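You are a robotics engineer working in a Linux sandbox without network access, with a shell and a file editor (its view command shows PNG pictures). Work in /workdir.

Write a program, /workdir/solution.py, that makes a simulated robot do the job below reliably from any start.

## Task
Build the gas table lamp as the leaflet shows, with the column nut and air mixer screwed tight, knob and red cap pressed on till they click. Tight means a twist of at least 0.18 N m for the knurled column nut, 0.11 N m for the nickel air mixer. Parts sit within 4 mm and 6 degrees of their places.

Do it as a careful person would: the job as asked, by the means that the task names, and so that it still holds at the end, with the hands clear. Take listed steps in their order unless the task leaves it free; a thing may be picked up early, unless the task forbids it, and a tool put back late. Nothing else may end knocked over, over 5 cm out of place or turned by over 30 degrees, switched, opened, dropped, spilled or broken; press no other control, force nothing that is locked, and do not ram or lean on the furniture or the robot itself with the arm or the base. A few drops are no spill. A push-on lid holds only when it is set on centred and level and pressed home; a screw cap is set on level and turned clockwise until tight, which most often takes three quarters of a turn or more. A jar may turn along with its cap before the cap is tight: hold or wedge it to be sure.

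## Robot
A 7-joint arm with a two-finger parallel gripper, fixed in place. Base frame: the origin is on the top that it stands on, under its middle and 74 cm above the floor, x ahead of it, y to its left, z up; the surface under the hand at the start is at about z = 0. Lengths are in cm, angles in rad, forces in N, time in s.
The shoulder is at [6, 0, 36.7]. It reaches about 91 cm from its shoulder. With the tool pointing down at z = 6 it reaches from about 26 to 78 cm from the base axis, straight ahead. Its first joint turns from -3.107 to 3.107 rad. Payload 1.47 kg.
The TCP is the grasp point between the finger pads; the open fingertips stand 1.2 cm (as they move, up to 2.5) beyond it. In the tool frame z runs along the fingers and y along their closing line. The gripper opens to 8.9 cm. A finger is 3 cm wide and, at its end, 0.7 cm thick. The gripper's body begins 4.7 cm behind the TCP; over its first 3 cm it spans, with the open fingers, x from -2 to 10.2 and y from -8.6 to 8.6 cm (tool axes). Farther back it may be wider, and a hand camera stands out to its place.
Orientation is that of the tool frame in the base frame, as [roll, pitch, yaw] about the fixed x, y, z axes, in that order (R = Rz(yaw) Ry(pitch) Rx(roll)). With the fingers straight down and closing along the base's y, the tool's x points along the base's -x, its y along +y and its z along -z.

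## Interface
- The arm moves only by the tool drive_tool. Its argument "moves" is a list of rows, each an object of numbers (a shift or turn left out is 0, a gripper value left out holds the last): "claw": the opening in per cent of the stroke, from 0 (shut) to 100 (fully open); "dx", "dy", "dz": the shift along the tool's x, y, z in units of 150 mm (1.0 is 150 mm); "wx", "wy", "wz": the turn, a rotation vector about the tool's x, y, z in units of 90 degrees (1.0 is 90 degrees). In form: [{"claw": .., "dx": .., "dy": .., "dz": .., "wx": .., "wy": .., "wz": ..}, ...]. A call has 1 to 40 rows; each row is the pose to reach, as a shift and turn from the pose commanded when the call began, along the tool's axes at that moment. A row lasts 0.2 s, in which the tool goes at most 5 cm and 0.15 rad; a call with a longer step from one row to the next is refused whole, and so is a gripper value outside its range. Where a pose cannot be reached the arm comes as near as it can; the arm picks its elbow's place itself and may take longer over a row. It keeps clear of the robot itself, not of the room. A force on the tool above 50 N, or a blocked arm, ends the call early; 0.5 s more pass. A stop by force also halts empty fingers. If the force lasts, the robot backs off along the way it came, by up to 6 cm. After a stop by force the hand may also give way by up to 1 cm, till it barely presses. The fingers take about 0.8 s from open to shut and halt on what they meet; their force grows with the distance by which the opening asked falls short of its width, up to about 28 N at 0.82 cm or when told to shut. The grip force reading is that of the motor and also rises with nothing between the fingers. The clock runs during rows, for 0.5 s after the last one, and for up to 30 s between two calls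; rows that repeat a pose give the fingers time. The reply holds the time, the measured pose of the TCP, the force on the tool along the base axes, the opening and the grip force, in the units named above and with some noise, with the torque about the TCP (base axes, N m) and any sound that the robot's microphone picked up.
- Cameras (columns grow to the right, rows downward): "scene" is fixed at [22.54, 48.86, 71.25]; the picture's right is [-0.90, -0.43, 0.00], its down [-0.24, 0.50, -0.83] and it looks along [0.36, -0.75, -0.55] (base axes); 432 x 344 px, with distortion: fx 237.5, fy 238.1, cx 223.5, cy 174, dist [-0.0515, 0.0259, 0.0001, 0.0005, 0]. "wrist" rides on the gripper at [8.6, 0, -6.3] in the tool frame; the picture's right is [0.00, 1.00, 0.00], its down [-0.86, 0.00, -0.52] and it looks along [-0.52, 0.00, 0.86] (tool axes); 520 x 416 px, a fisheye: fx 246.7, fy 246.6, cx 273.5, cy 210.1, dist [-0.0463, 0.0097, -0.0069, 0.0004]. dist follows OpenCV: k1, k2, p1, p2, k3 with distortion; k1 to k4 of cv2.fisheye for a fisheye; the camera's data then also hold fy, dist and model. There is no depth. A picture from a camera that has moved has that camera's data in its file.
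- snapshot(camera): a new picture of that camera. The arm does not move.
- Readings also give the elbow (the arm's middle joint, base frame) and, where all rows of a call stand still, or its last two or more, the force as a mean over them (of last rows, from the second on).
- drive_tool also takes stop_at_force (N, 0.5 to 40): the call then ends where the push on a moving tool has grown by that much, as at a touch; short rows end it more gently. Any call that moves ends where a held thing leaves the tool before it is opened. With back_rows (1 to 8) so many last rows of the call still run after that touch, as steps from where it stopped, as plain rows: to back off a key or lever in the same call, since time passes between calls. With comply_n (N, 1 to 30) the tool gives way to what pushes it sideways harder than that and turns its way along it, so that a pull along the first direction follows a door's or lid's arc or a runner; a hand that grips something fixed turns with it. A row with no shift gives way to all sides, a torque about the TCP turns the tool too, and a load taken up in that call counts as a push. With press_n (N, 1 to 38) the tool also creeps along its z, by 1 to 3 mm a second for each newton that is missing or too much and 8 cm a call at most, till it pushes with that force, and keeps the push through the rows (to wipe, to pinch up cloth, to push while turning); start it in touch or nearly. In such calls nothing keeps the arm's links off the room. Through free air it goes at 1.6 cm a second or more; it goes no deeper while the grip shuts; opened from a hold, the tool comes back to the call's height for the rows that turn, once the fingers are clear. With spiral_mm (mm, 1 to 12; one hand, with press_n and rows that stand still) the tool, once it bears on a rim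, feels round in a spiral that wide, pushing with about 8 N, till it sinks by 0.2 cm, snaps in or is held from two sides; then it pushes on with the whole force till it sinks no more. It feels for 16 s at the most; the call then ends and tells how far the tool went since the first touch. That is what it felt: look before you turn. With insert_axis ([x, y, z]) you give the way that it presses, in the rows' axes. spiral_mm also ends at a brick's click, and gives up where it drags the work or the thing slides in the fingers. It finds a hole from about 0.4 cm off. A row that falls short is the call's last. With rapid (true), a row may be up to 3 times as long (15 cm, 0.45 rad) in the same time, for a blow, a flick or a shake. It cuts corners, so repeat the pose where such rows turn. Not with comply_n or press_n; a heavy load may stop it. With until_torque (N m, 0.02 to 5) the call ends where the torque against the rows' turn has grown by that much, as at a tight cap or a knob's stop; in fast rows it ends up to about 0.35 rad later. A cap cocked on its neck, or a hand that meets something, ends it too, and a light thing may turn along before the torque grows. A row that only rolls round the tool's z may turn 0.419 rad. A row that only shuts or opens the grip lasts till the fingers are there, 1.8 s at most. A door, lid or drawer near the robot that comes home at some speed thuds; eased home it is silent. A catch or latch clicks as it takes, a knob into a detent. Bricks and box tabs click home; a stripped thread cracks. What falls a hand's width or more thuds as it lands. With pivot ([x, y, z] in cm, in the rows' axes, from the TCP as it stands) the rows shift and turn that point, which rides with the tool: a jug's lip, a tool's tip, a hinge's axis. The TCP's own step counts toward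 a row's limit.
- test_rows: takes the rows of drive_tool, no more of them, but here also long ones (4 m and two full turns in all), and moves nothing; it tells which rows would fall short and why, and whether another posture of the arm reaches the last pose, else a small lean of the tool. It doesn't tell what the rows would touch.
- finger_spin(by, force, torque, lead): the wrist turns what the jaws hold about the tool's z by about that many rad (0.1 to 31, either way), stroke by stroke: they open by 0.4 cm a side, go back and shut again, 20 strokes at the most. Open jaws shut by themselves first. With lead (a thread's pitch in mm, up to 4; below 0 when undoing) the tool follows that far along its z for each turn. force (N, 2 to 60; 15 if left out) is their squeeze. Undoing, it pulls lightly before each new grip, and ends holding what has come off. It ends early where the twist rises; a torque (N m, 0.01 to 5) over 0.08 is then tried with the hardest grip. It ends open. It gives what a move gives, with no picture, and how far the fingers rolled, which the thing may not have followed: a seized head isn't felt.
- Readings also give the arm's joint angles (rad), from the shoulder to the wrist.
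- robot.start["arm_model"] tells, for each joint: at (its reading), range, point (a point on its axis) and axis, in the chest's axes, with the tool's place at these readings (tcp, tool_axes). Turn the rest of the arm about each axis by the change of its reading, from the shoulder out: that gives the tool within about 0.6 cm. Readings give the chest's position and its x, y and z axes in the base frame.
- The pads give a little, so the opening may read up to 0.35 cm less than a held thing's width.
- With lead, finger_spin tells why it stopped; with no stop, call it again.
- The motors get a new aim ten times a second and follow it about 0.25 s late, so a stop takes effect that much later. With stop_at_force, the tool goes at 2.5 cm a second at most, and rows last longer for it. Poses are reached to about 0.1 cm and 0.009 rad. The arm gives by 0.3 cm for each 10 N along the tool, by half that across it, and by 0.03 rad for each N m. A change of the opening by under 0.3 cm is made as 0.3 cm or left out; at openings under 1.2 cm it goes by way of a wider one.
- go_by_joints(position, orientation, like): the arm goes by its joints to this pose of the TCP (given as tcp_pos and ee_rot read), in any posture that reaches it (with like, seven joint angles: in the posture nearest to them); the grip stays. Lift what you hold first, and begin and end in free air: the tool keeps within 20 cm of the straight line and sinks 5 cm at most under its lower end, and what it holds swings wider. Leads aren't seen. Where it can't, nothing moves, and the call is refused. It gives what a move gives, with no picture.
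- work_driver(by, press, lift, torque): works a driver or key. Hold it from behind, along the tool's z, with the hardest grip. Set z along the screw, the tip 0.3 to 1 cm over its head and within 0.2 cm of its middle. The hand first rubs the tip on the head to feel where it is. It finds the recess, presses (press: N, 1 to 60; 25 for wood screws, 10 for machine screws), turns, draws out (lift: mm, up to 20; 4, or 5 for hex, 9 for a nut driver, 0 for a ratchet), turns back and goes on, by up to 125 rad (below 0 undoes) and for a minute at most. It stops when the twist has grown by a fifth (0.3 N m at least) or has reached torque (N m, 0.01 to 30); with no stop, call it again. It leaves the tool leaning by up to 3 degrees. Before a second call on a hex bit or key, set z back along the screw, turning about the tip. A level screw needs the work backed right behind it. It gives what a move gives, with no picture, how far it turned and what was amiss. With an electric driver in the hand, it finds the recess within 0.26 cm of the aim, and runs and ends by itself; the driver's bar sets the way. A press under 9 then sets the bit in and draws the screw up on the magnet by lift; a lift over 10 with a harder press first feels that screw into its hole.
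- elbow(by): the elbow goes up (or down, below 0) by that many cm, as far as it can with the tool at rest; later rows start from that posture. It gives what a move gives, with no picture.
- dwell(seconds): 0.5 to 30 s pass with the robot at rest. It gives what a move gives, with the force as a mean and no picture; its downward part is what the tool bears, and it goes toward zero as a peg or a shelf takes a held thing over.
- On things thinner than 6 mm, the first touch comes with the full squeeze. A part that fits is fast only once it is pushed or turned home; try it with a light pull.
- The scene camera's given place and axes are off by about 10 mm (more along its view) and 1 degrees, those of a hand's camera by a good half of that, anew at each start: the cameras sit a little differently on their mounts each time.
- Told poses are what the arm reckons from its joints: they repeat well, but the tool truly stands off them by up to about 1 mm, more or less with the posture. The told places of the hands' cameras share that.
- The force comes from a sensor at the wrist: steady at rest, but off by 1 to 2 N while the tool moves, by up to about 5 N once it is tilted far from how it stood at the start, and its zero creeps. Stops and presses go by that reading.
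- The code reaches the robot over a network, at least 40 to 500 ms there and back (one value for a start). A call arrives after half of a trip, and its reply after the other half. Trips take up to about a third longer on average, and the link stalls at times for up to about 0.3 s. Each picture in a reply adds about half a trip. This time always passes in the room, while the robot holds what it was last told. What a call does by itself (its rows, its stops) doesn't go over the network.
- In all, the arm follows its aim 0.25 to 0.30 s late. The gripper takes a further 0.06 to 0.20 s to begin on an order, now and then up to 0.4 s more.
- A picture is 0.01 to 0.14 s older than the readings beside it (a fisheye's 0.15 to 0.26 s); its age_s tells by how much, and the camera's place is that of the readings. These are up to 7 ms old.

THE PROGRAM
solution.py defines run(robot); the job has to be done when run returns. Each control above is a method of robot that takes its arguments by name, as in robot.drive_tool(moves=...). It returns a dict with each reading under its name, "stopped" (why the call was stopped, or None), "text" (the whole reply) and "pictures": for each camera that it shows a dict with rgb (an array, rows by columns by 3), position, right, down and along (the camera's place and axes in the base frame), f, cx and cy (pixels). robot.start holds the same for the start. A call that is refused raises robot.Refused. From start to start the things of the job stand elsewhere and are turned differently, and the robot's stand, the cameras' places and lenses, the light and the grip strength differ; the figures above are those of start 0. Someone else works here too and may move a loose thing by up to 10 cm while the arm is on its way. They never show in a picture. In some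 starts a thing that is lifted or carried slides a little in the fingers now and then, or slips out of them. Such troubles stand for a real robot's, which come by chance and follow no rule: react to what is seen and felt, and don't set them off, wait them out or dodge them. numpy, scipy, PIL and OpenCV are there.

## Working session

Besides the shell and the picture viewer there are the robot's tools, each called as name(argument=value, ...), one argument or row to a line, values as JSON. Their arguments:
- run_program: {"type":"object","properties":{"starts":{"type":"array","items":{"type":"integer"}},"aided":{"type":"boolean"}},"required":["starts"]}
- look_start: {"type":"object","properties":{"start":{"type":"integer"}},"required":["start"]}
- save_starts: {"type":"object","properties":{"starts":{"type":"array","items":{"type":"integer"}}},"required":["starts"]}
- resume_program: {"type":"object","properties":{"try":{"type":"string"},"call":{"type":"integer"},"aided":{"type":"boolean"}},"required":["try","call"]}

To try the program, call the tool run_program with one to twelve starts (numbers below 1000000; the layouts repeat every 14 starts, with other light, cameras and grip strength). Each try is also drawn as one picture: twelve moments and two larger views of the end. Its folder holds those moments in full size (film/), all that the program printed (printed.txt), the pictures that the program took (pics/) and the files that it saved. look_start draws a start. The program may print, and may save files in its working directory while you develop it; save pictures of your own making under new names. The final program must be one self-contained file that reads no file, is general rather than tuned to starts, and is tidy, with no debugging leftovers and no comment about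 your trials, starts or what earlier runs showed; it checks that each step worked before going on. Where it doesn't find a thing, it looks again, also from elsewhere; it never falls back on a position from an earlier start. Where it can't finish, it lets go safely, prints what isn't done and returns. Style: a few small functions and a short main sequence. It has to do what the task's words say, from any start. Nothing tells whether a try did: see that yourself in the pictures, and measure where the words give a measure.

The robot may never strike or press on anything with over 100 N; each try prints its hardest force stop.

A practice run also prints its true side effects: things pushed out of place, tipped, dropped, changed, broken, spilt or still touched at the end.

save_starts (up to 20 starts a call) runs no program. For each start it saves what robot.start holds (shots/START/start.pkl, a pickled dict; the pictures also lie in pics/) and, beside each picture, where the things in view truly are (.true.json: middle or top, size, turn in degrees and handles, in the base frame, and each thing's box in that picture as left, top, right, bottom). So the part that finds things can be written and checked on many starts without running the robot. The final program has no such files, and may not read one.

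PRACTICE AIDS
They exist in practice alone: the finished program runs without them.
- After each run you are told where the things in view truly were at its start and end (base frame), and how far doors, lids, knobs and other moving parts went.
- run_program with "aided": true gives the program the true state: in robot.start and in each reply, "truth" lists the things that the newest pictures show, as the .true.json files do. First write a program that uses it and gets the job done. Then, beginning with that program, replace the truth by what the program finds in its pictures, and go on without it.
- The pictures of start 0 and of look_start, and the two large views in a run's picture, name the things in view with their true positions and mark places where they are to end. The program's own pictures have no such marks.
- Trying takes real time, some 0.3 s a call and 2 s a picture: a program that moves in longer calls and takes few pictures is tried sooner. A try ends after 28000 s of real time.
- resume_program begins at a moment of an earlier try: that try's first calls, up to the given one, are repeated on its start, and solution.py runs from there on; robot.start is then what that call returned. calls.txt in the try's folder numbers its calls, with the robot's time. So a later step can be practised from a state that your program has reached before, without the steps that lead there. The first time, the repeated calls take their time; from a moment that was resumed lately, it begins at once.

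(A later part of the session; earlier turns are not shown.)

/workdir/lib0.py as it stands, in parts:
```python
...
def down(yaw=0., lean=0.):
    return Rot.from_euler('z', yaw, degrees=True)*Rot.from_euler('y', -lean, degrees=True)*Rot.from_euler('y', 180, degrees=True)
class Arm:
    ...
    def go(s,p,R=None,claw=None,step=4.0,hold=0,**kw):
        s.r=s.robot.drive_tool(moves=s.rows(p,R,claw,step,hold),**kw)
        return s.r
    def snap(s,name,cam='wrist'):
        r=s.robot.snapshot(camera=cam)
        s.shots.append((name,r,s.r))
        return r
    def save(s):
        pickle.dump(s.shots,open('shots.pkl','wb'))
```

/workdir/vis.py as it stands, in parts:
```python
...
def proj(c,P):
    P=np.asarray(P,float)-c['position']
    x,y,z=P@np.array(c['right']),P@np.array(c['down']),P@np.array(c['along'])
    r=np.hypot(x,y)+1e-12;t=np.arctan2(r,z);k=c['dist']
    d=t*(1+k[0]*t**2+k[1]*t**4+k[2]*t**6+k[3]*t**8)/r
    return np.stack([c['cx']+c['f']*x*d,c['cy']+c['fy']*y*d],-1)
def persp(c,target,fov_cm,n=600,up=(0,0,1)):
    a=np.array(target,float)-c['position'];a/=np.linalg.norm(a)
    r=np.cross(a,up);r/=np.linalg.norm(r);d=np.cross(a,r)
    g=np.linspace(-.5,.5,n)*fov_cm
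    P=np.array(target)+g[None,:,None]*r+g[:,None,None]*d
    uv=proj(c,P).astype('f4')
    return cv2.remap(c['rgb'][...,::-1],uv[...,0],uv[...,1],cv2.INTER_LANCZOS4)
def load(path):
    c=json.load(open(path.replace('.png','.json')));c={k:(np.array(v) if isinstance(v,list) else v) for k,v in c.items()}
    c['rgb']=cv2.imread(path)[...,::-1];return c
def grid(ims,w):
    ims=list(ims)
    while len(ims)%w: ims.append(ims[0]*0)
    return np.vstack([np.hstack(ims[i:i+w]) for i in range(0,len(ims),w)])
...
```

View /workdir/v/a.png

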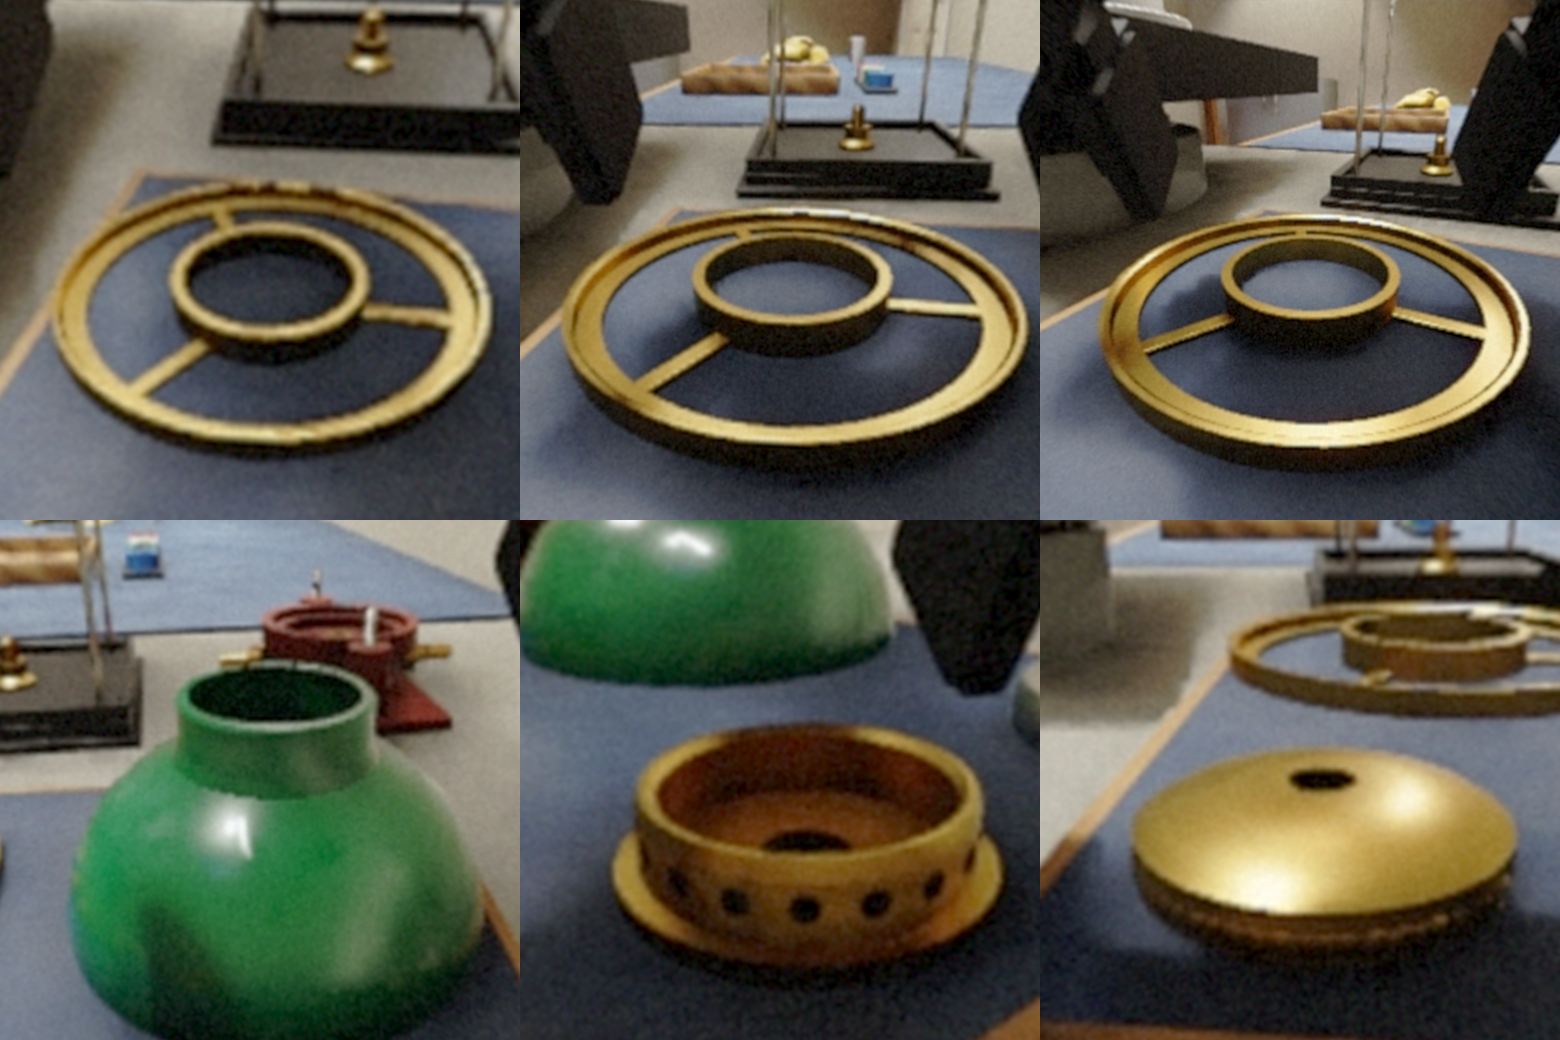

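```bash
cd /workdir; cat > cal1.py <<'E'
from vis import *
import sys,itertools,time
from scipy.optimize import least_squares
from scipy.spatial.transform import Rotation as Rot
S=[s for s in pickle.load(open(sys.argv[1]+'/shots.pkl','rb')) if s[0]=='cal']
C=[s[1]['pictures']['wrist'] for s in S]
for s,c in zip(S,C):
    R=Rot.from_euler('xyz',s[2]['ee_rot']).as_matrix()
    A=np.stack([c['right'],c['down'],c['along']],1)
    if len(sys.argv)>2: print(R.T@(c['position']-s[2]['tcp_pos']),Rot.from_matrix(R.T@A).as_euler('xyz',degrees=True),c['age_s'])
    c['A']=Rot.from_matrix(A).as_matrix()
sift=cv2.SIFT_create(contrastThreshold=0.02,enable_precise_upscale=True)
def bear(c,uv,q=np.zeros(4)):
    x=(uv[:,0]-c['cx']-q[1])/(c['f']+q[0]);y=(uv[:,1]-c['cy']-q[2])/(c['fy']+q[0]);r=np.hypot(x,y);t=r.copy();k=c['dist']
    for _ in range(8): t=r/(1+(k[0]+q[3])*t**2+k[1]*t**4+k[2]*t**6+k[3]*t**8)
    return np.stack([x/r*np.sin(t),y/r*np.sin(t),np.cos(t)],1)
for c in C:
    k,d=sift.detectAndCompute(cv2.cvtColor(c['rgb'],cv2.COLOR_RGB2GRAY),None)
    c['uv']=np.array([x.pt for x in k]);c['d']=d
M=[]
for i,j in itertools.combinations(range(len(C)),2):
    m=[a for a,b in cv2.BFMatcher().knnMatch(C[i]['d'],C[j]['d'],k=2) if a.distance<.75*b.distance]
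    for a in m: M.append((i,j,*C[i]['uv'][a.queryIdx],*C[j]['uv'][a.trainIdx]))
M=np.array(M);M=M[np.hypot(*(M[:,2:4]-M[:,4:6]).T)>5]
A=np.array([c['A'] for c in C]);P=np.array([c['position'] for c in C])
def res(x,M):
    q=x[6:] if len(x)>6 else np.zeros(4)
    AA=A@Rot.from_rotvec(x[:3]).as_matrix();PP=P+A@x[3:6]
    i,j=M[:,0].astype(int),M[:,1].astype(int)
    a=np.einsum('nij,nj->ni',AA[i],bear(C[0],M[:,2:4],q));b=np.einsum('nij,nj->ni',AA[j],bear(C[0],M[:,4:6],q))
    t=PP[j]-PP[i]
    return 247*np.sum(np.cross(a,b)*t,1)/np.sqrt(np.sum(np.cross(t,a)**2+np.cross(t,b)**2,1))
x=np.zeros(6);print(len(M))
M=M[abs(res(x,M))<25]
for sc in (4,1,.4): x=least_squares(res,x,args=(M,),loss='cauchy',f_scale=sc).x
r=res(x,M);print(len(M),(abs(r)<1).sum(),np.median(abs(r)),np.degrees(x[:3]),x[3:])
y=least_squares(res,np.r_[x,0,0,0,0],args=(M,),loss='cauchy',f_scale=.4,x_scale='jac').x
r2=res(y,M);print(np.median(abs(r2)),np.degrees(y[:3]),y[3:])
for i in range(len(C)):
    k=(M[:,0]!=i)&(M[:,1]!=i);z=least_squares(res,x,args=(M[k],),loss='cauchy',f_scale=.4).x
    print(i,(~k).sum(),np.degrees(z[:3]),z[3:])
E
python cal1.py runs/005_start0 v; python -c "
from vis import *
S=pickle.load(open('runs/005_start0/shots.pkl','rb'))
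C=[s[1]['pictures']['wrist'] for s in S]
cv2.imwrite('v/a.png',grid([C[i]['rgb'][...,::-1] for i in (1,2,3,5,6,7,8,9,11)],3))"
```

```text
[ 8.63   0.057 -6.37 ] [-31.193  -0.037  89.995] 0.195
[ 8.607 -0.004 -6.35 ] [-31.176  -0.002  89.988] 0.187
[ 8.588  0.042 -6.36 ] [-31.128  -0.035  89.976] 0.199
[ 8.6    0.066 -6.37 ] [-31.119  -0.056  90.057] 0.188
[ 8.629  0.031 -6.396] [-31.11    0.067  90.082] 0.21
[ 8.617  0.02  -6.344] [-31.093   0.034  90.001] 0.213
[ 8.629  0.006 -6.388] [-31.133  -0.069  89.946] 0.188
[ 8.657  0.041 -6.362] [-31.163  -0.065  90.015] 0.21
[ 8.602  0.045 -6.367] [-31.172  -0.025  89.965] 0.186
3323
2060 1277 0.5130171725428845 [-0.355 -0.658  0.7  ] [ 0.576  0.72  -0.198]
0.48481990206124725 [-0.728 -0.711  0.695] [ 0.562  0.892  0.111 -2.097 -0.206  2.486  0.002]
0 567 [-0.365 -0.697  0.671] [ 0.606  0.708 -0.212]
1 558 [-0.342 -0.645  0.712] [ 0.567  0.721 -0.184]
2 596 [-0.354 -0.628  0.682] [ 0.556  0.703 -0.155]
3 392 [-0.368 -0.672  0.694] [ 0.588  0.713 -0.199]
4 424 [-0.305 -0.679  0.726] [ 0.601  0.773 -0.229]
5 311 [-0.393 -0.651  0.65 ] [ 0.58   0.748 -0.268]
6 338 [-0.377 -0.719  0.796] [ 0.589  0.69  -0.158]
7 504 [-0.358 -0.619  0.663] [ 0.556  0.694 -0.195]
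8 430 [-0.354 -0.63   0.66 ] [ 0.563  0.714 -0.183]
```

View /workdir/v/a.png

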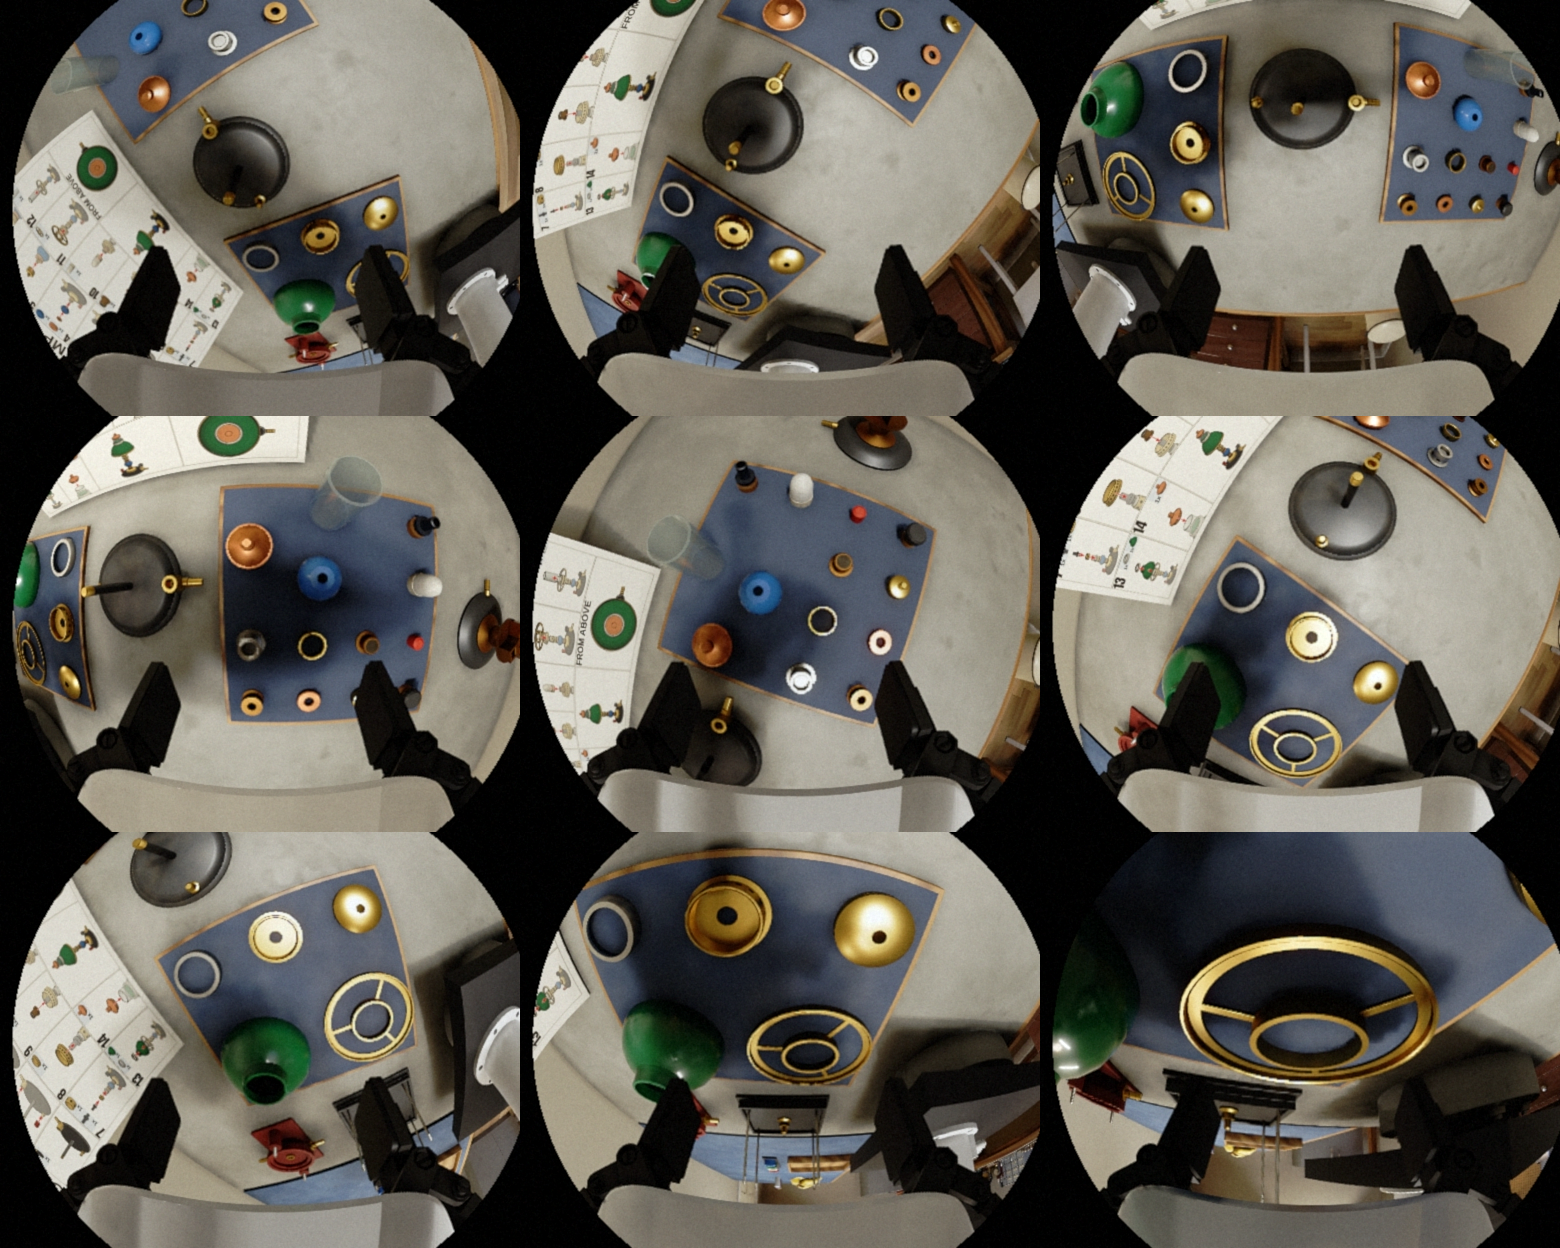

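```bash
cd /workdir; cat > ba.py <<'E'
from vis import *
import sys,itertools,time
from scipy.optimize import least_squares
from scipy.spatial.transform import Rotation as Rot
from scipy.sparse import lil_matrix
S=sum([pickle.load(open(f'runs/00{i}_start0/shots.pkl','rb')) for i in (3,4,5)],[])
C=[s[1]['pictures']['wrist'] for s in S]
sift=cv2.SIFT_create(contrastThreshold=0.03,enable_precise_upscale=True)
def bear(c,uv,q=np.zeros(4)):
    x=(uv[:,0]-c['cx']-q[1])/(c['f']+q[0]);y=(uv[:,1]-c['cy']-q[2])/(c['fy']+q[0]);r=np.hypot(x,y);t=r.copy();k=c['dist']
    for _ in range(6): t=r/(1+t*t*((k[0]+q[3])+t*t*(k[1]+t*t*(k[2]+k[3]*t*t))))
    return np.stack([x/r*np.sin(t),y/r*np.sin(t),np.cos(t)],1)
for c in C:
    k,d=sift.detectAndCompute(cv2.cvtColor(c['rgb'],cv2.COLOR_RGB2GRAY),None)
    ok=np.array([x.size<10 for x in k])
    c['uv']=np.array([x.pt for x in k])[ok];c['d']=d[ok]
    c['A']=Rot.from_matrix(np.stack([c['right'],c['down'],c['along']],1)).as_matrix()
M=[]
for i,j in itertools.combinations(range(len(C)),2):
    if np.linalg.norm(C[i]['position']-C[j]['position'])<2: continue
    m=[a for a,b in cv2.BFMatcher().knnMatch(C[i]['d'],C[j]['d'],k=2) if a.distance<.7*b.distance]
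    for a in m[::max(1,len(m)//60)]: M.append((i,j,*C[i]['uv'][a.queryIdx],*C[j]['uv'][a.trainIdx]))
M=np.array(M);M=M[np.hypot(*(M[:,2:4]-M[:,4:6]).T)>5]
A=np.array([c['A'] for c in C]);P=np.array([c['position'] for c in C])
Rt=Rot.from_euler('xyz',[s[2]['ee_rot'] for s in S]);Pt=np.array([s[2]['tcp_pos'] for s in S])
m=(Rt.inv()*Rot.from_matrix(A)).mean();o=Rt.inv().apply(P-Pt);print(m.as_euler('xyz',degrees=True),o.mean(0),o.std(0))
A2=(Rt*m).as_matrix();P2=Pt+Rt.apply(o.mean(0))
def res(x,M,A,P):
    q=x[6:10] if len(x)>6 else np.zeros(4)
    AA=A@Rot.from_rotvec(x[:3]).as_matrix();PP=P+A@x[3:6]
    if len(x)>10:
        e=x[10:].reshape(-1,6);AA=Rot.from_rotvec(e[:,:3]).as_matrix()@AA;PP=PP+e[:,3:]
    i,j=M[:,0].astype(int),M[:,1].astype(int)
    a=np.einsum('nij,nj->ni',AA[i],bear(C[0],M[:,2:4],q));b=np.einsum('nij,nj->ni',AA[j],bear(C[0],M[:,4:6],q))
    t=PP[j]-PP[i]
    return 247*np.sum(np.cross(a,b)*t,1)/np.sqrt(np.sum(np.cross(t,a)**2+np.cross(t,b)**2,1))
x=np.r_[np.radians([-.355,-.658,.7]),.576,.72,-.198]
M=M[abs(res(x,M,A,P))<4];print(len(M))
for nm,a,p in (('tool',A2,P2),('cam',A,P)):
  for x0 in (np.r_[x,0,0,0,0],x):
    y=least_squares(res,x0,args=(M,a,p),loss='cauchy',f_scale=.4,x_scale='jac').x
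    print(nm,np.median(abs(res(y,M,a,p))),np.degrees(y[:3]),y[3:])
for c,s in zip(C,S):
    c['position']=c['position']+c['A']@y[3:6];c['A']=c['A']@Rot.from_rotvec(y[:3]).as_matrix();c['right'],c['down'],c['along']=c['A'].T;c['r']=s[2];c['name']=s[0]
pickle.dump(C,open('cal0.pkl','wb'))
E
time python ba.py
```

```text
[-31.175   0.006  90.018] [ 8.617  0.038 -6.358] [0.047 0.038 0.036]
21585
tool 0.3764767736996015 [-0.442 -0.057  0.46 ] [ 0.509  0.613 -0.011  0.057  1.649  0.188 -0.001]
tool 0.38299336334592526 [-0.384 -0.463  0.467] [ 0.488  0.597 -0.027]
cam 0.2988152921512167 [-0.469 -0.231  0.476] [ 0.5    0.581  0.013  0.108  0.995  0.226 -0.001]
cam 0.30101107627430734 [-0.406 -0.476  0.481] [0.49  0.569 0.006]
real	0m43.006s
user	1m18.639s
sys	0m1.343s
```

```bash
cd /workdir; cat > e4.py <<'E'
def run(robot):
    a=Arm(robot)
    a.go([30,-40,25],down(120))
    a.go([30,-40,16],down(120))
    def show(tag):
        c=a.snap('q')['pictures']['wrist']
        A=np.stack([c['right'],c['down'],c['along']],1);R=Rot.from_matrix(A)*Rot.from_euler('xyz',[-31.15,0,90],degrees=True).inv()
        print(tag,a.r['tcp_pos'],c['position']-R.apply([8.61,0.03,-6.36]),np.degrees(a.r['joint angles']).round(2))
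    show('s')
    for d in [(0,0,0)]*2+[(.02,0,0)]*6+[(-.02,0,0)]*4+[(0,.03,0)]*5+[(0,0,.3)]*3:
        a.r=robot.drive_tool(moves=[dict(dx=d[0]/15,dy=d[1]/15,dz=d[2]/15)]);show(d)
    for claw in (100,50,20):
        a.go([8,-42,14],down(120),claw=claw,hold=4);a.snap('f')
    a.save()
E
cat lib0.py e4.py > solution.py
```

```text
(no output)
```

run_program(
  starts=[0],
  aided=true,
)

```text
start 0: the program ran to its end; ended at 49 s after 49 calls; force stops 0; side effects: none; picture: runs/006_start0/film.png
truly, at the start (base frame, cm): table lamp foot middle [33.2, -40.5, 5.1], turned -91.0 degrees; brass foot cover middle [19.0, -22.6, 1.6], turned -97.0 degrees; bronze spindle middle [19.2, -53.7, 1.9], turned -90.0 degrees; blue china ball middle [33.3, -61.0, 2.4], turned -90.0 degrees; copper collar middle [19.2, -60.3, 1.4], turned -90.0 degrees; air shutter ring middle [26.2, -60.3, 1.7], turned -90.0 degrees; blued mixing tube middle [40.1, -73.6, 3.3], turned -90.0 degrees; pierced gallery middle [29.0, -23.7, 1.8], turned -97.0 degrees; bronze burner head middle [26.2, -66.9, 1.9], turned -90.0 degrees; white lamp mantle middle [33.1, -73.6, 3.4], turned -90.0 degrees; shade carrier middle [23.1, -8.6, 1.5], turned -97.0 degrees; glass chimney middle [40.9, -62.4, 5.9], turned -90.0 degrees; green glass shade middle [38.2, -10.4, 4.3], turned -97.0 degrees; nickel shade crown middle [38.9, -24.9, 1.5], turned -97.0 degrees; copper smoke cowl middle [36.7, -53.8, 2.5], turned -90.0 degrees; knurled column nut middle [19.2, -66.9, 2.2], turned -90.0 degrees
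truly, at the end (base frame, cm): table lamp foot middle [33.2, -40.5, 5.1], turned -91.0 degrees; brass foot cover middle [19.0, -22.6, 1.6], turned -97.0 degrees; bronze spindle middle [19.2, -53.7, 1.9], turned -90.0 degrees; blue china ball middle [33.3, -61.0, 2.4], turned -90.0 degrees; copper collar middle [19.2, -60.3, 1.4], turned -90.0 degrees; air shutter ring middle [26.2, -60.3, 1.7], turned -90.0 degrees; pierced gallery middle [29.0, -23.7, 1.8], turned -97.0 degrees; bronze burner head middle [26.2, -66.9, 1.9], turned -90.0 degrees; white lamp mantle middle [33.1, -73.6, 3.4], turned -90.0 degrees; shade carrier middle [23.1, -8.6, 1.5], turned -97.0 degrees; glass chimney middle [40.9, -62.4, 5.9], turned -90.0 degrees; green glass shade middle [38.2, -10.4, 4.3], turned -97.0 degrees; nickel shade crown middle [38.9, -24.9, 1.5], turned -97.0 degrees; copper smoke cowl middle [36.7, -53.8, 2.5], turned -90.0 degrees; knurled column nut middle [19.2, -66.9, 2.2], turned -90.0 degrees; nickel air mixer middle [26.2, -53.7, 2.3], turned -90.0 degrees
s [30.07, -39.96, 15.93] [ 30.108 -40.006  15.972] [-49.27  15.01  -9.68 128.97   4.58  36.21  -2.29]
(0, 0, 0) [30.08, -40.0, 15.97] [ 30.099 -40.015  15.972] [-49.39  15.01  -9.63 128.97   4.7   36.1   -2.41]
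(0, 0, 0) [30.08, -40.0, 15.97] [ 30.099 -40.015  15.972] [-49.39  15.01  -9.63 128.97   4.7   36.1   -2.41]
(0.02, 0, 0) [30.08, -40.0, 15.96] [ 30.099 -40.015  15.973] [-49.39  15.01  -9.63 128.97   4.7   36.1   -2.41]
(0.02, 0, 0) [30.08, -40.0, 15.96] [ 30.099 -40.014  15.973] [-49.39  15.01  -9.63 128.97   4.7   36.1   -2.41]
(0.02, 0, 0) [30.08, -40.0, 15.97] [ 30.099 -40.015  15.973] [-49.39  15.01  -9.63 128.97   4.7   36.1   -2.41]
(0.02, 0, 0) [30.13, -40.11, 15.98] [ 30.112 -40.102  15.974] [-49.39  15.13  -9.63 128.8    4.7   36.21  -2.41]
(0.02, 0, 0) [30.13, -40.11, 15.97] [ 30.111 -40.103  15.973] [-49.39  15.13  -9.63 128.8    4.7   36.21  -2.41]
(0.02, 0, 0) [30.12, -40.11, 15.97] [ 30.112 -40.102  15.973] [-49.39  15.13  -9.63 128.8    4.7   36.21  -2.41]
(-0.02, 0, 0) [30.13, -40.11, 15.97] [ 30.112 -40.103  15.973] [-49.39  15.13  -9.63 128.8    4.7   36.21  -2.41]
(-0.02, 0, 0) [30.12, -40.11, 15.97] [ 30.111 -40.103  15.973] [-49.39  15.13  -9.63 128.8    4.7   36.21  -2.41]
(-0.02, 0, 0) [30.13, -40.11, 15.97] [ 30.112 -40.103  15.973] [-49.39  15.13  -9.63 128.8    4.7   36.21  -2.41]
(-0.02, 0, 0) [30.08, -40.01, 15.96] [ 30.081 -40.013  15.963] [-49.39  15.01  -9.63 128.97   4.7   36.1   -2.41]
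(0, 0.03, 0) [30.08, -40.02, 15.97] [ 30.081 -40.023  15.963] [-49.39  15.01  -9.63 128.97   4.7   36.1   -2.41]
(0, 0.03, 0) [29.97, -40.06, 15.95] [ 30.01  -40.043  15.964] [-49.5   15.01  -9.68 128.97   4.7   36.1   -2.52]
(0, 0.03, 0) [29.98, -40.06, 15.95] [ 30.02  -40.043  15.964] [-49.39  15.01  -9.68 128.97   4.7   36.1   -2.52]
(0, 0.03, 0) [29.98, -40.06, 15.95] [ 30.02  -40.043  15.964] [-49.39  15.01  -9.68 128.97   4.7   36.1   -2.52]
(0, 0.03, 0) [29.9, -40.1, 15.94] [ 29.891 -40.103  15.962] [-49.5   15.01  -9.68 128.97   4.7   36.1   -2.69]
(0, 0, 0.3) [29.9, -40.09, 15.65] [ 29.901 -40.093  15.664] [-49.62  15.41  -9.68 129.09   4.81  35.58  -2.81]
(0, 0, 0.3) [29.91, -40.1, 15.41] [ 29.908 -40.122  15.427] [-49.62  15.81  -9.63 129.09   4.98  35.29  -2.81]
(0, 0, 0.3) [29.93, -40.11, 15.07] [ 29.948 -40.114  15.114] [-49.62  16.21  -9.63 129.09   5.1   34.89  -2.98]
```

```bash
cd /workdir; cat runs/006_start0/printed.txt; python -c "
from vis import *
from scipy.spatial.transform import Rotation as Rot
S=pickle.load(open('runs/006_start0/shots.pkl','rb'))
C=[s[1]['pictures']['wrist'] for s in S]
for c in C:
    A=np.stack([c['right'],c['down'],c['along']],1);c['R']=Rot.from_matrix(A)*Rot.from_euler('xyz',[-31.15,0,90],degrees=True).inv();c['p']=c['position']-c['R'].apply([8.61,0.03,-6.36])
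    c['position']=c['position']+A@[.49,.569,.006];c['right'],c['down'],c['along']=(A@Rot.from_rotvec([-.406,-.476,.481],degrees=True).as_matrix()).T
def top(c):
    g=np.arange(-8,8,.05);P=np.stack(np.broadcast_arrays(33+g[None],-47+g[:,None],1.),-1);uv=proj(c,P).astype('f4')
    return cv2.remap(c['rgb'].astype('f4').mean(2),uv[...,0],uv[...,1],cv2.INTER_CUBIC)
for c in C[1:21]:
    print(cv2.findTransformECC(top(C[0]),top(c),np.eye(2,3,dtype='f4'),cv2.MOTION_TRANSLATION)[1][:,2]*.05,end='')
ims=[]
for s,c in list(zip(S,C))[21:23]:
    g=s[2]['finger_gap'];t=2.56-5.5+np.sqrt(5.5**2-((g-1.8)/2)**2)
    im=cv2.resize((255*(c['rgb'][...,::-1]/255)**.5).astype('u1'),None,fx=5,fy=5,interpolation=cv2.INTER_CUBIC)
    for sg in(1,-1):
      for x in (-1.5,0,1.5):
        for y in (0,.7):
          for z in (t,t-1,t-2,t-3,t-4):
            uv=proj(c,c['p']+c['R'].apply([x,sg*(g/2+y),z]))*5+2;cv2.circle(im,tuple(uv.round().astype(int)),2,(0,0,255) if x>0 else (0,255,0) if x<0 else (255,0,0),-1)
    ims.append(im[200*5:340*5,100*5:410*5])
cv2.imwrite('v/a.png',np.vstack(ims))
"
```

```text
s [30.07, -39.96, 15.93] [ 30.108 -40.006  15.972] [-49.27  15.01  -9.68 128.97   4.58  36.21  -2.29]
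(0, 0, 0) [30.08, -40.0, 15.97] [ 30.099 -40.015  15.972] [-49.39  15.01  -9.63 128.97   4.7   36.1   -2.41]
(0, 0, 0) [30.08, -40.0, 15.97] [ 30.099 -40.015  15.972] [-49.39  15.01  -9.63 128.97   4.7   36.1   -2.41]
(0.02, 0, 0) [30.08, -40.0, 15.96] [ 30.099 -40.015  15.973] [-49.39  15.01  -9.63 128.97   4.7   36.1   -2.41]
(0.02, 0, 0) [30.08, -40.0, 15.96] [ 30.099 -40.014  15.973] [-49.39  15.01  -9.63 128.97   4.7   36.1   -2.41]
(0.02, 0, 0) [30.08, -40.0, 15.97] [ 30.099 -40.015  15.973] [-49.39  15.01  -9.63 128.97   4.7   36.1   -2.41]
(0.02, 0, 0) [30.13, -40.11, 15.98] [ 30.112 -40.102  15.974] [-49.39  15.13  -9.63 128.8    4.7   36.21  -2.41]
(0.02, 0, 0) [30.13, -40.11, 15.97] [ 30.111 -40.103  15.973] [-49.39  15.13  -9.63 128.8    4.7   36.21  -2.41]
(0.02, 0, 0) [30.12, -40.11, 15.97] [ 30.112 -40.102  15.973] [-49.39  15.13  -9.63 128.8    4.7   36.21  -2.41]
(-0.02, 0, 0) [30.13, -40.11, 15.97] [ 30.112 -40.103  15.973] [-49.39  15.13  -9.63 128.8    4.7   36.21  -2.41]
(-0.02, 0, 0) [30.12, -40.11, 15.97] [ 30.111 -40.103  15.973] [-49.39  15.13  -9.63 128.8    4.7   36.21  -2.41]
(-0.02, 0, 0) [30.13, -40.11, 15.97] [ 30.112 -40.103  15.973] [-49.39  15.13  -9.63 128.8    4.7   36.21  -2.41]
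(-0.02, 0, 0) [30.08, -40.01, 15.96] [ 30.081 -40.013  15.963] [-49.39  15.01  -9.63 128.97   4.7   36.1   -2.41]
(0, 0.03, 0) [30.08, -40.02, 15.97] [ 30.081 -40.023  15.963] [-49.39  15.01  -9.63 128.97   4.7   36.1   -2.41]
(0, 0.03, 0) [29.97, -40.06, 15.95] [ 30.01  -40.043  15.964] [-49.5   15.01  -9.68 128.97   4.7   36.1   -2.52]
(0, 0.03, 0) [29.98, -40.06, 15.95] [ 30.02  -40.043  15.964] [-49.39  15.01  -9.68 128.97   4.7   36.1   -2.52]
(0, 0.03, 0) [29.98, -40.06, 15.95] [ 30.02  -40.043  15.964] [-49.39  15.01  -9.68 128.97   4.7   36.1   -2.52]
(0, 0.03, 0) [29.9, -40.1, 15.94] [ 29.891 -40.103  15.962] [-49.5   15.01  -9.68 128.97   4.7   36.1   -2.69]
(0, 0, 0.3) [29.9, -40.09, 15.65] [ 29.901 -40.093  15.664] [-49.62  15.41  -9.68 129.09   4.81  35.58  -2.81]
(0, 0, 0.3) [29.91, -40.1, 15.41] [ 29.908 -40.122  15.427] [-49.62  15.81  -9.63 129.09   4.98  35.29  -2.81]
(0, 0, 0.3) [29.93, -40.11, 15.07] [ 29.948 -40.114  15.114] [-49.62  16.21  -9.63 129.09   5.1   34.89  -2.98]
[0.007 0.067][0.006 0.067][0.006 0.065][0.007 0.065][0.007 0.066][-0.019  0.071][-0.022  0.067][-0.019  0.068][-0.022  0.067][-0.021  0.066][-0.019  0.068][-0.006  0.071][-0.005  0.063][0.015 0.08 ][0.022 0.082][0.022 0.083][-0.003  0.067][-0.022  0.083][-0.04   0.085][-0.008  0.095]
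```

View /workdir/v/a.png

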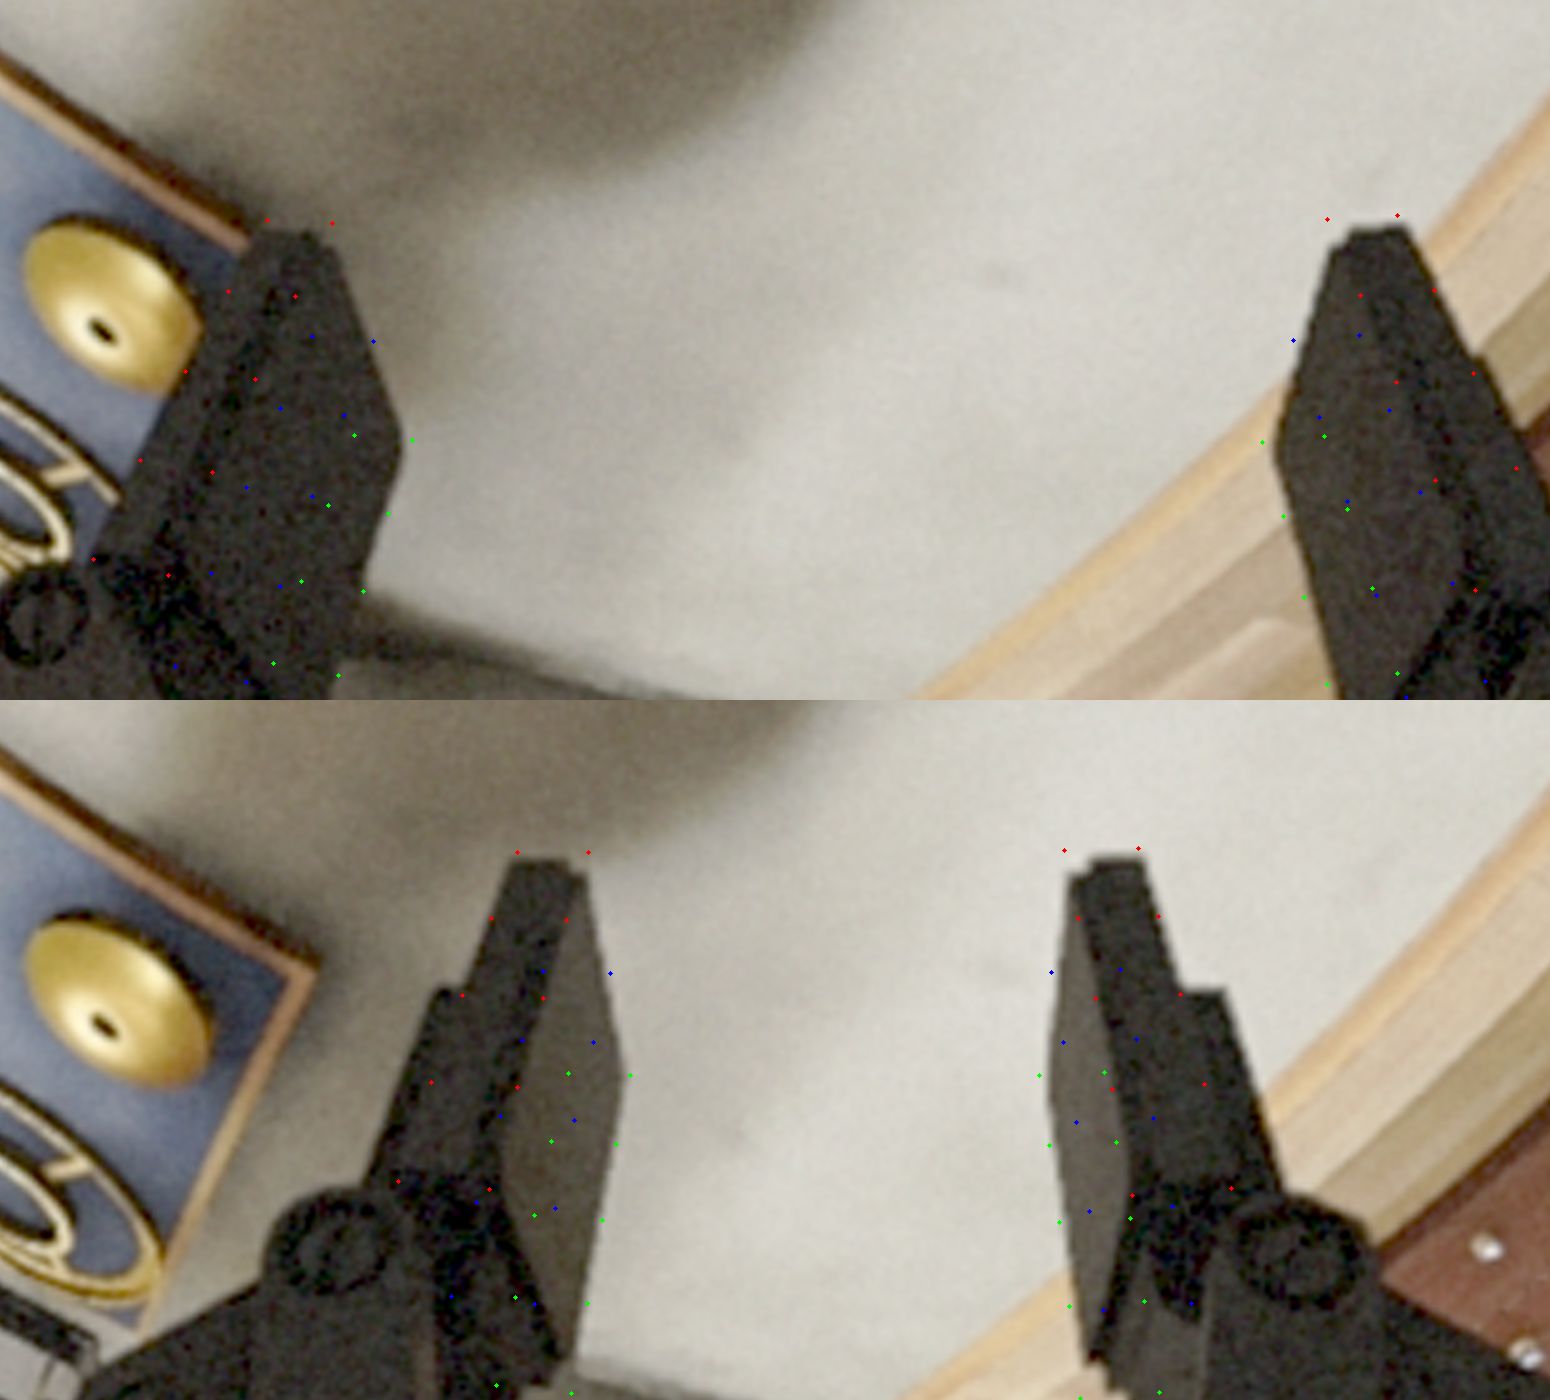

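```bash
cd /workdir; cat > prof.py <<'E'
from vis import *
import sys
def dome(r0,z0,r1,z1,b,n=5):
    t=np.linspace(0,1,n+1);return [(r0+(r1-r0)*s+4*b*s*(1-s)*(z1-z0),z0+(z1-z0)*s-4*b*s*(1-s)*(r1-r0)) for s in t]
PR=dict(
cover=[(2.9,0),*dome(2.9,.6,.58,1.4,.06),(.58,0)],
spindle=[(1.3,0),(1.3,.3),(1.1,.45),(1.28,1),(1.1,1.55),(1.3,1.7),(1.3,2),(.58,2),(.58,0)],
ball=[*dome(1.3,0,1.3,3,.333,8),(.58,3),(.58,0)],
collar=[(1.4,0),(1.4,.9),(1.3,1),(.58,1),(.58,0)],
nut=[(1.3,0),(1.3,1.6),(.42,1.7),(.42,2.6),(0,2.6),(0,0)],
mixer=[(1.6,0),(1.6,.3),(1.2,.3),(1.2,2.8),(.78,2.8),(.78,0)],
shutter=[(1.5,0),(1.5,1.6),(1.28,1.6),(1.28,0)],
tube=[(1.25,0),(1.25,1.2),(.7,1.2),(.7,1.4),(1.2,1.4),(1.2,2.6),(.7,2.6),(.7,4.8),(.5,4.8),(.5,0)],
gallery=[(2.95,0),(2.95,.3),(2.55,.3),(2.55,1.6),(2.3,1.6),(2.3,.3),(.78,.3),(.78,0)],
burner=[(1.35,0),(1.35,.4),(1,.4),(1,2),(.8,2),(.8,0)],
mantle=[(1.35,0),(1.35,1.2),(1.25,1.2),*dome(1.2,3.5,0,5,.15),(0,0)],
carrier=[(6.5,0),(6.5,.8),(6.25,.8),(6.25,.3),(5.5,.3),(5.5,0),(2.95,0),(2.95,1.1),(2.65,1.1),(2.65,0)],
chimney=[(2.2,0),(2.2,10),(2,10),(2,0)],
shade=[*dome(6.15,0,2.6,5.2,.15),(2.6,6.8),(2.35,6.8),(2.35,0)],
crown=[(2.95,0),(2.95,1.2),(2.35,1.2),(2.35,0)],
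cowl=[(1.9,0),(1.9,.8),(2.4,.8),(2.4,1.1),(.7,2.2),(.7,3.2),(0,3.2),(0,0)],
cap=[(.8,0),(.8,1.8),(0,1.8),(0,0)],
knob=[(1.1,0),(1.1,1.2),(.6,1.2),(.6,2),(1.3,2),(1.3,3),(0,3),(0,0)],
foot=[(6.6,0),(6.6,.8),*dome(6.2,.8,.5,2,.06),(.5,10.2),(0,10.2),(0,0)],
valve=[(.9,0),(.9,3),(.45,3),(.45,0)],
nipple=[(.7,1),(.7,1.7),(.4,1.7),(.4,3.1),(0,3.1),(0,1)],
)
POS=dict(cover=(19,-22.6),spindle=(19.2,-53.7),ball=(33.3,-61),collar=(19.2,-60.3),nut=(19.2,-66.9),mixer=(26.2,-53.7),shutter=(26.2,-60.3),tube=(40.1,-73.6),gallery=(29,-23.7),burner=(26.2,-66.9),mantle=(33.1,-73.6),carrier=(23.1,-8.6),chimney=(40.9,-62.4),shade=(38.2,-10.4),crown=(38.9,-24.9),cowl=(36.7,-53.8),cap=(26.1,-73.5),knob=(19.1,-73.5),foot=(33.2,-39.1),valve=(33.1,-45.7),nipple=(33.3,-33.6))
def contour(prof,eye):
    prof=np.array(prof,float);D=np.hypot(*eye[:2]);a0=np.arctan2(eye[1],eye[0])
    d=np.diff(prof,axis=0);ang=np.unwrap(np.arctan2(d[:,1],d[:,0]));sharp=np.r_[True,abs(np.diff(ang))>.6,True]
    P=[]
    for (r,z) in prof[sharp]:
        a=np.linspace(0,2*np.pi,40,endpoint=False);P.append(np.c_[r*np.cos(a),r*np.sin(a),a*0+z])
    for (r,z),(dr,dz) in zip(prof,d):
        if dz<=0: continue
        c=(r+dr*(eye[2]-z)/dz)/D
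        if abs(c)<1:
            for a in (a0+np.arccos(c),a0-np.arccos(c)):
                t=np.linspace(0,1,int(np.hypot(dr,dz)/.25)+2);P.append(np.c_[(r+dr*t)*np.cos(a),(r+dr*t)*np.sin(a),z+dz*t])
    P=np.vstack(P);m=np.zeros((700,400),'u1');cv2.fillPoly(m,[np.round(prof*50).astype('i4')],1);m=cv2.erode(m,np.ones((3,3)))
    v=eye-P;v/=np.linalg.norm(v,axis=1)[:,None];Q=P[:,None]+v[:,None]*np.arange(.08,8,.08)[None,:,None]
    hid=m[np.clip(Q[...,2]*50+.5,0,699).astype(int),np.clip(np.hypot(Q[...,0],Q[...,1])*50+.5,0,399).astype(int)].any(1)
    return P[~hid]
if __name__=='__main__':
    exec(open('prof2.py').read())
    C=pickle.load(open('cal0.pkl','rb'))
    V=dict(cover=63,spindle=37,ball=45,collar=38,nut=39,mixer=44,shutter=38,tube=48,gallery=62,burner=39,mantle=47,carrier=59,chimney=45,shade=61,crown=62,cowl=45,cap=41,knob=40,foot=36,valve=35,nipple=35)
    ims=[]
    for n in sys.argv[1:]:
        n,*k=n.split(':')
        c=C[int(k[0]) if k else V[n]];b=np.array([*POS[n],0 if n in('foot','valve','nipple') else .95]);pr=np.array(PR[n]);w=max(pr[:,0].max()*2,pr[:,1].max())*1.2+.7
        t=b+[0,0,pr[:,1].max()/2];N=390
        im=persp(c,t,w,N);im=(255*(im/np.percentile(im,99)).clip(0,1)**.6).astype('u1')
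        a=t-c['position'];L=np.linalg.norm(a);a/=L;r=np.cross(a,(0,0,1));r/=np.linalg.norm(r);d=np.cross(a,r)
        for p in contour(pr,c['position']-b)+b-c['position']:
            u,v=(np.array([p@r,p@d])/(p@a)*L/w+.5)*(N-1);cv2.circle(im,(round(u),round(v)),1,(255,255,0),-1)
        cv2.putText(im,f'{n} {N/w:.0f}px/cm',(3,14),0,.5,(255,255,255));ims.append(im)
    cv2.imwrite('v/a.png',grid(ims,4))
E
touch prof2.py; python prof.py cover spindle ball nut mixer tube mantle cowl cap knob foot valve nipple shade crown gallery
```

```text
(no output)
```

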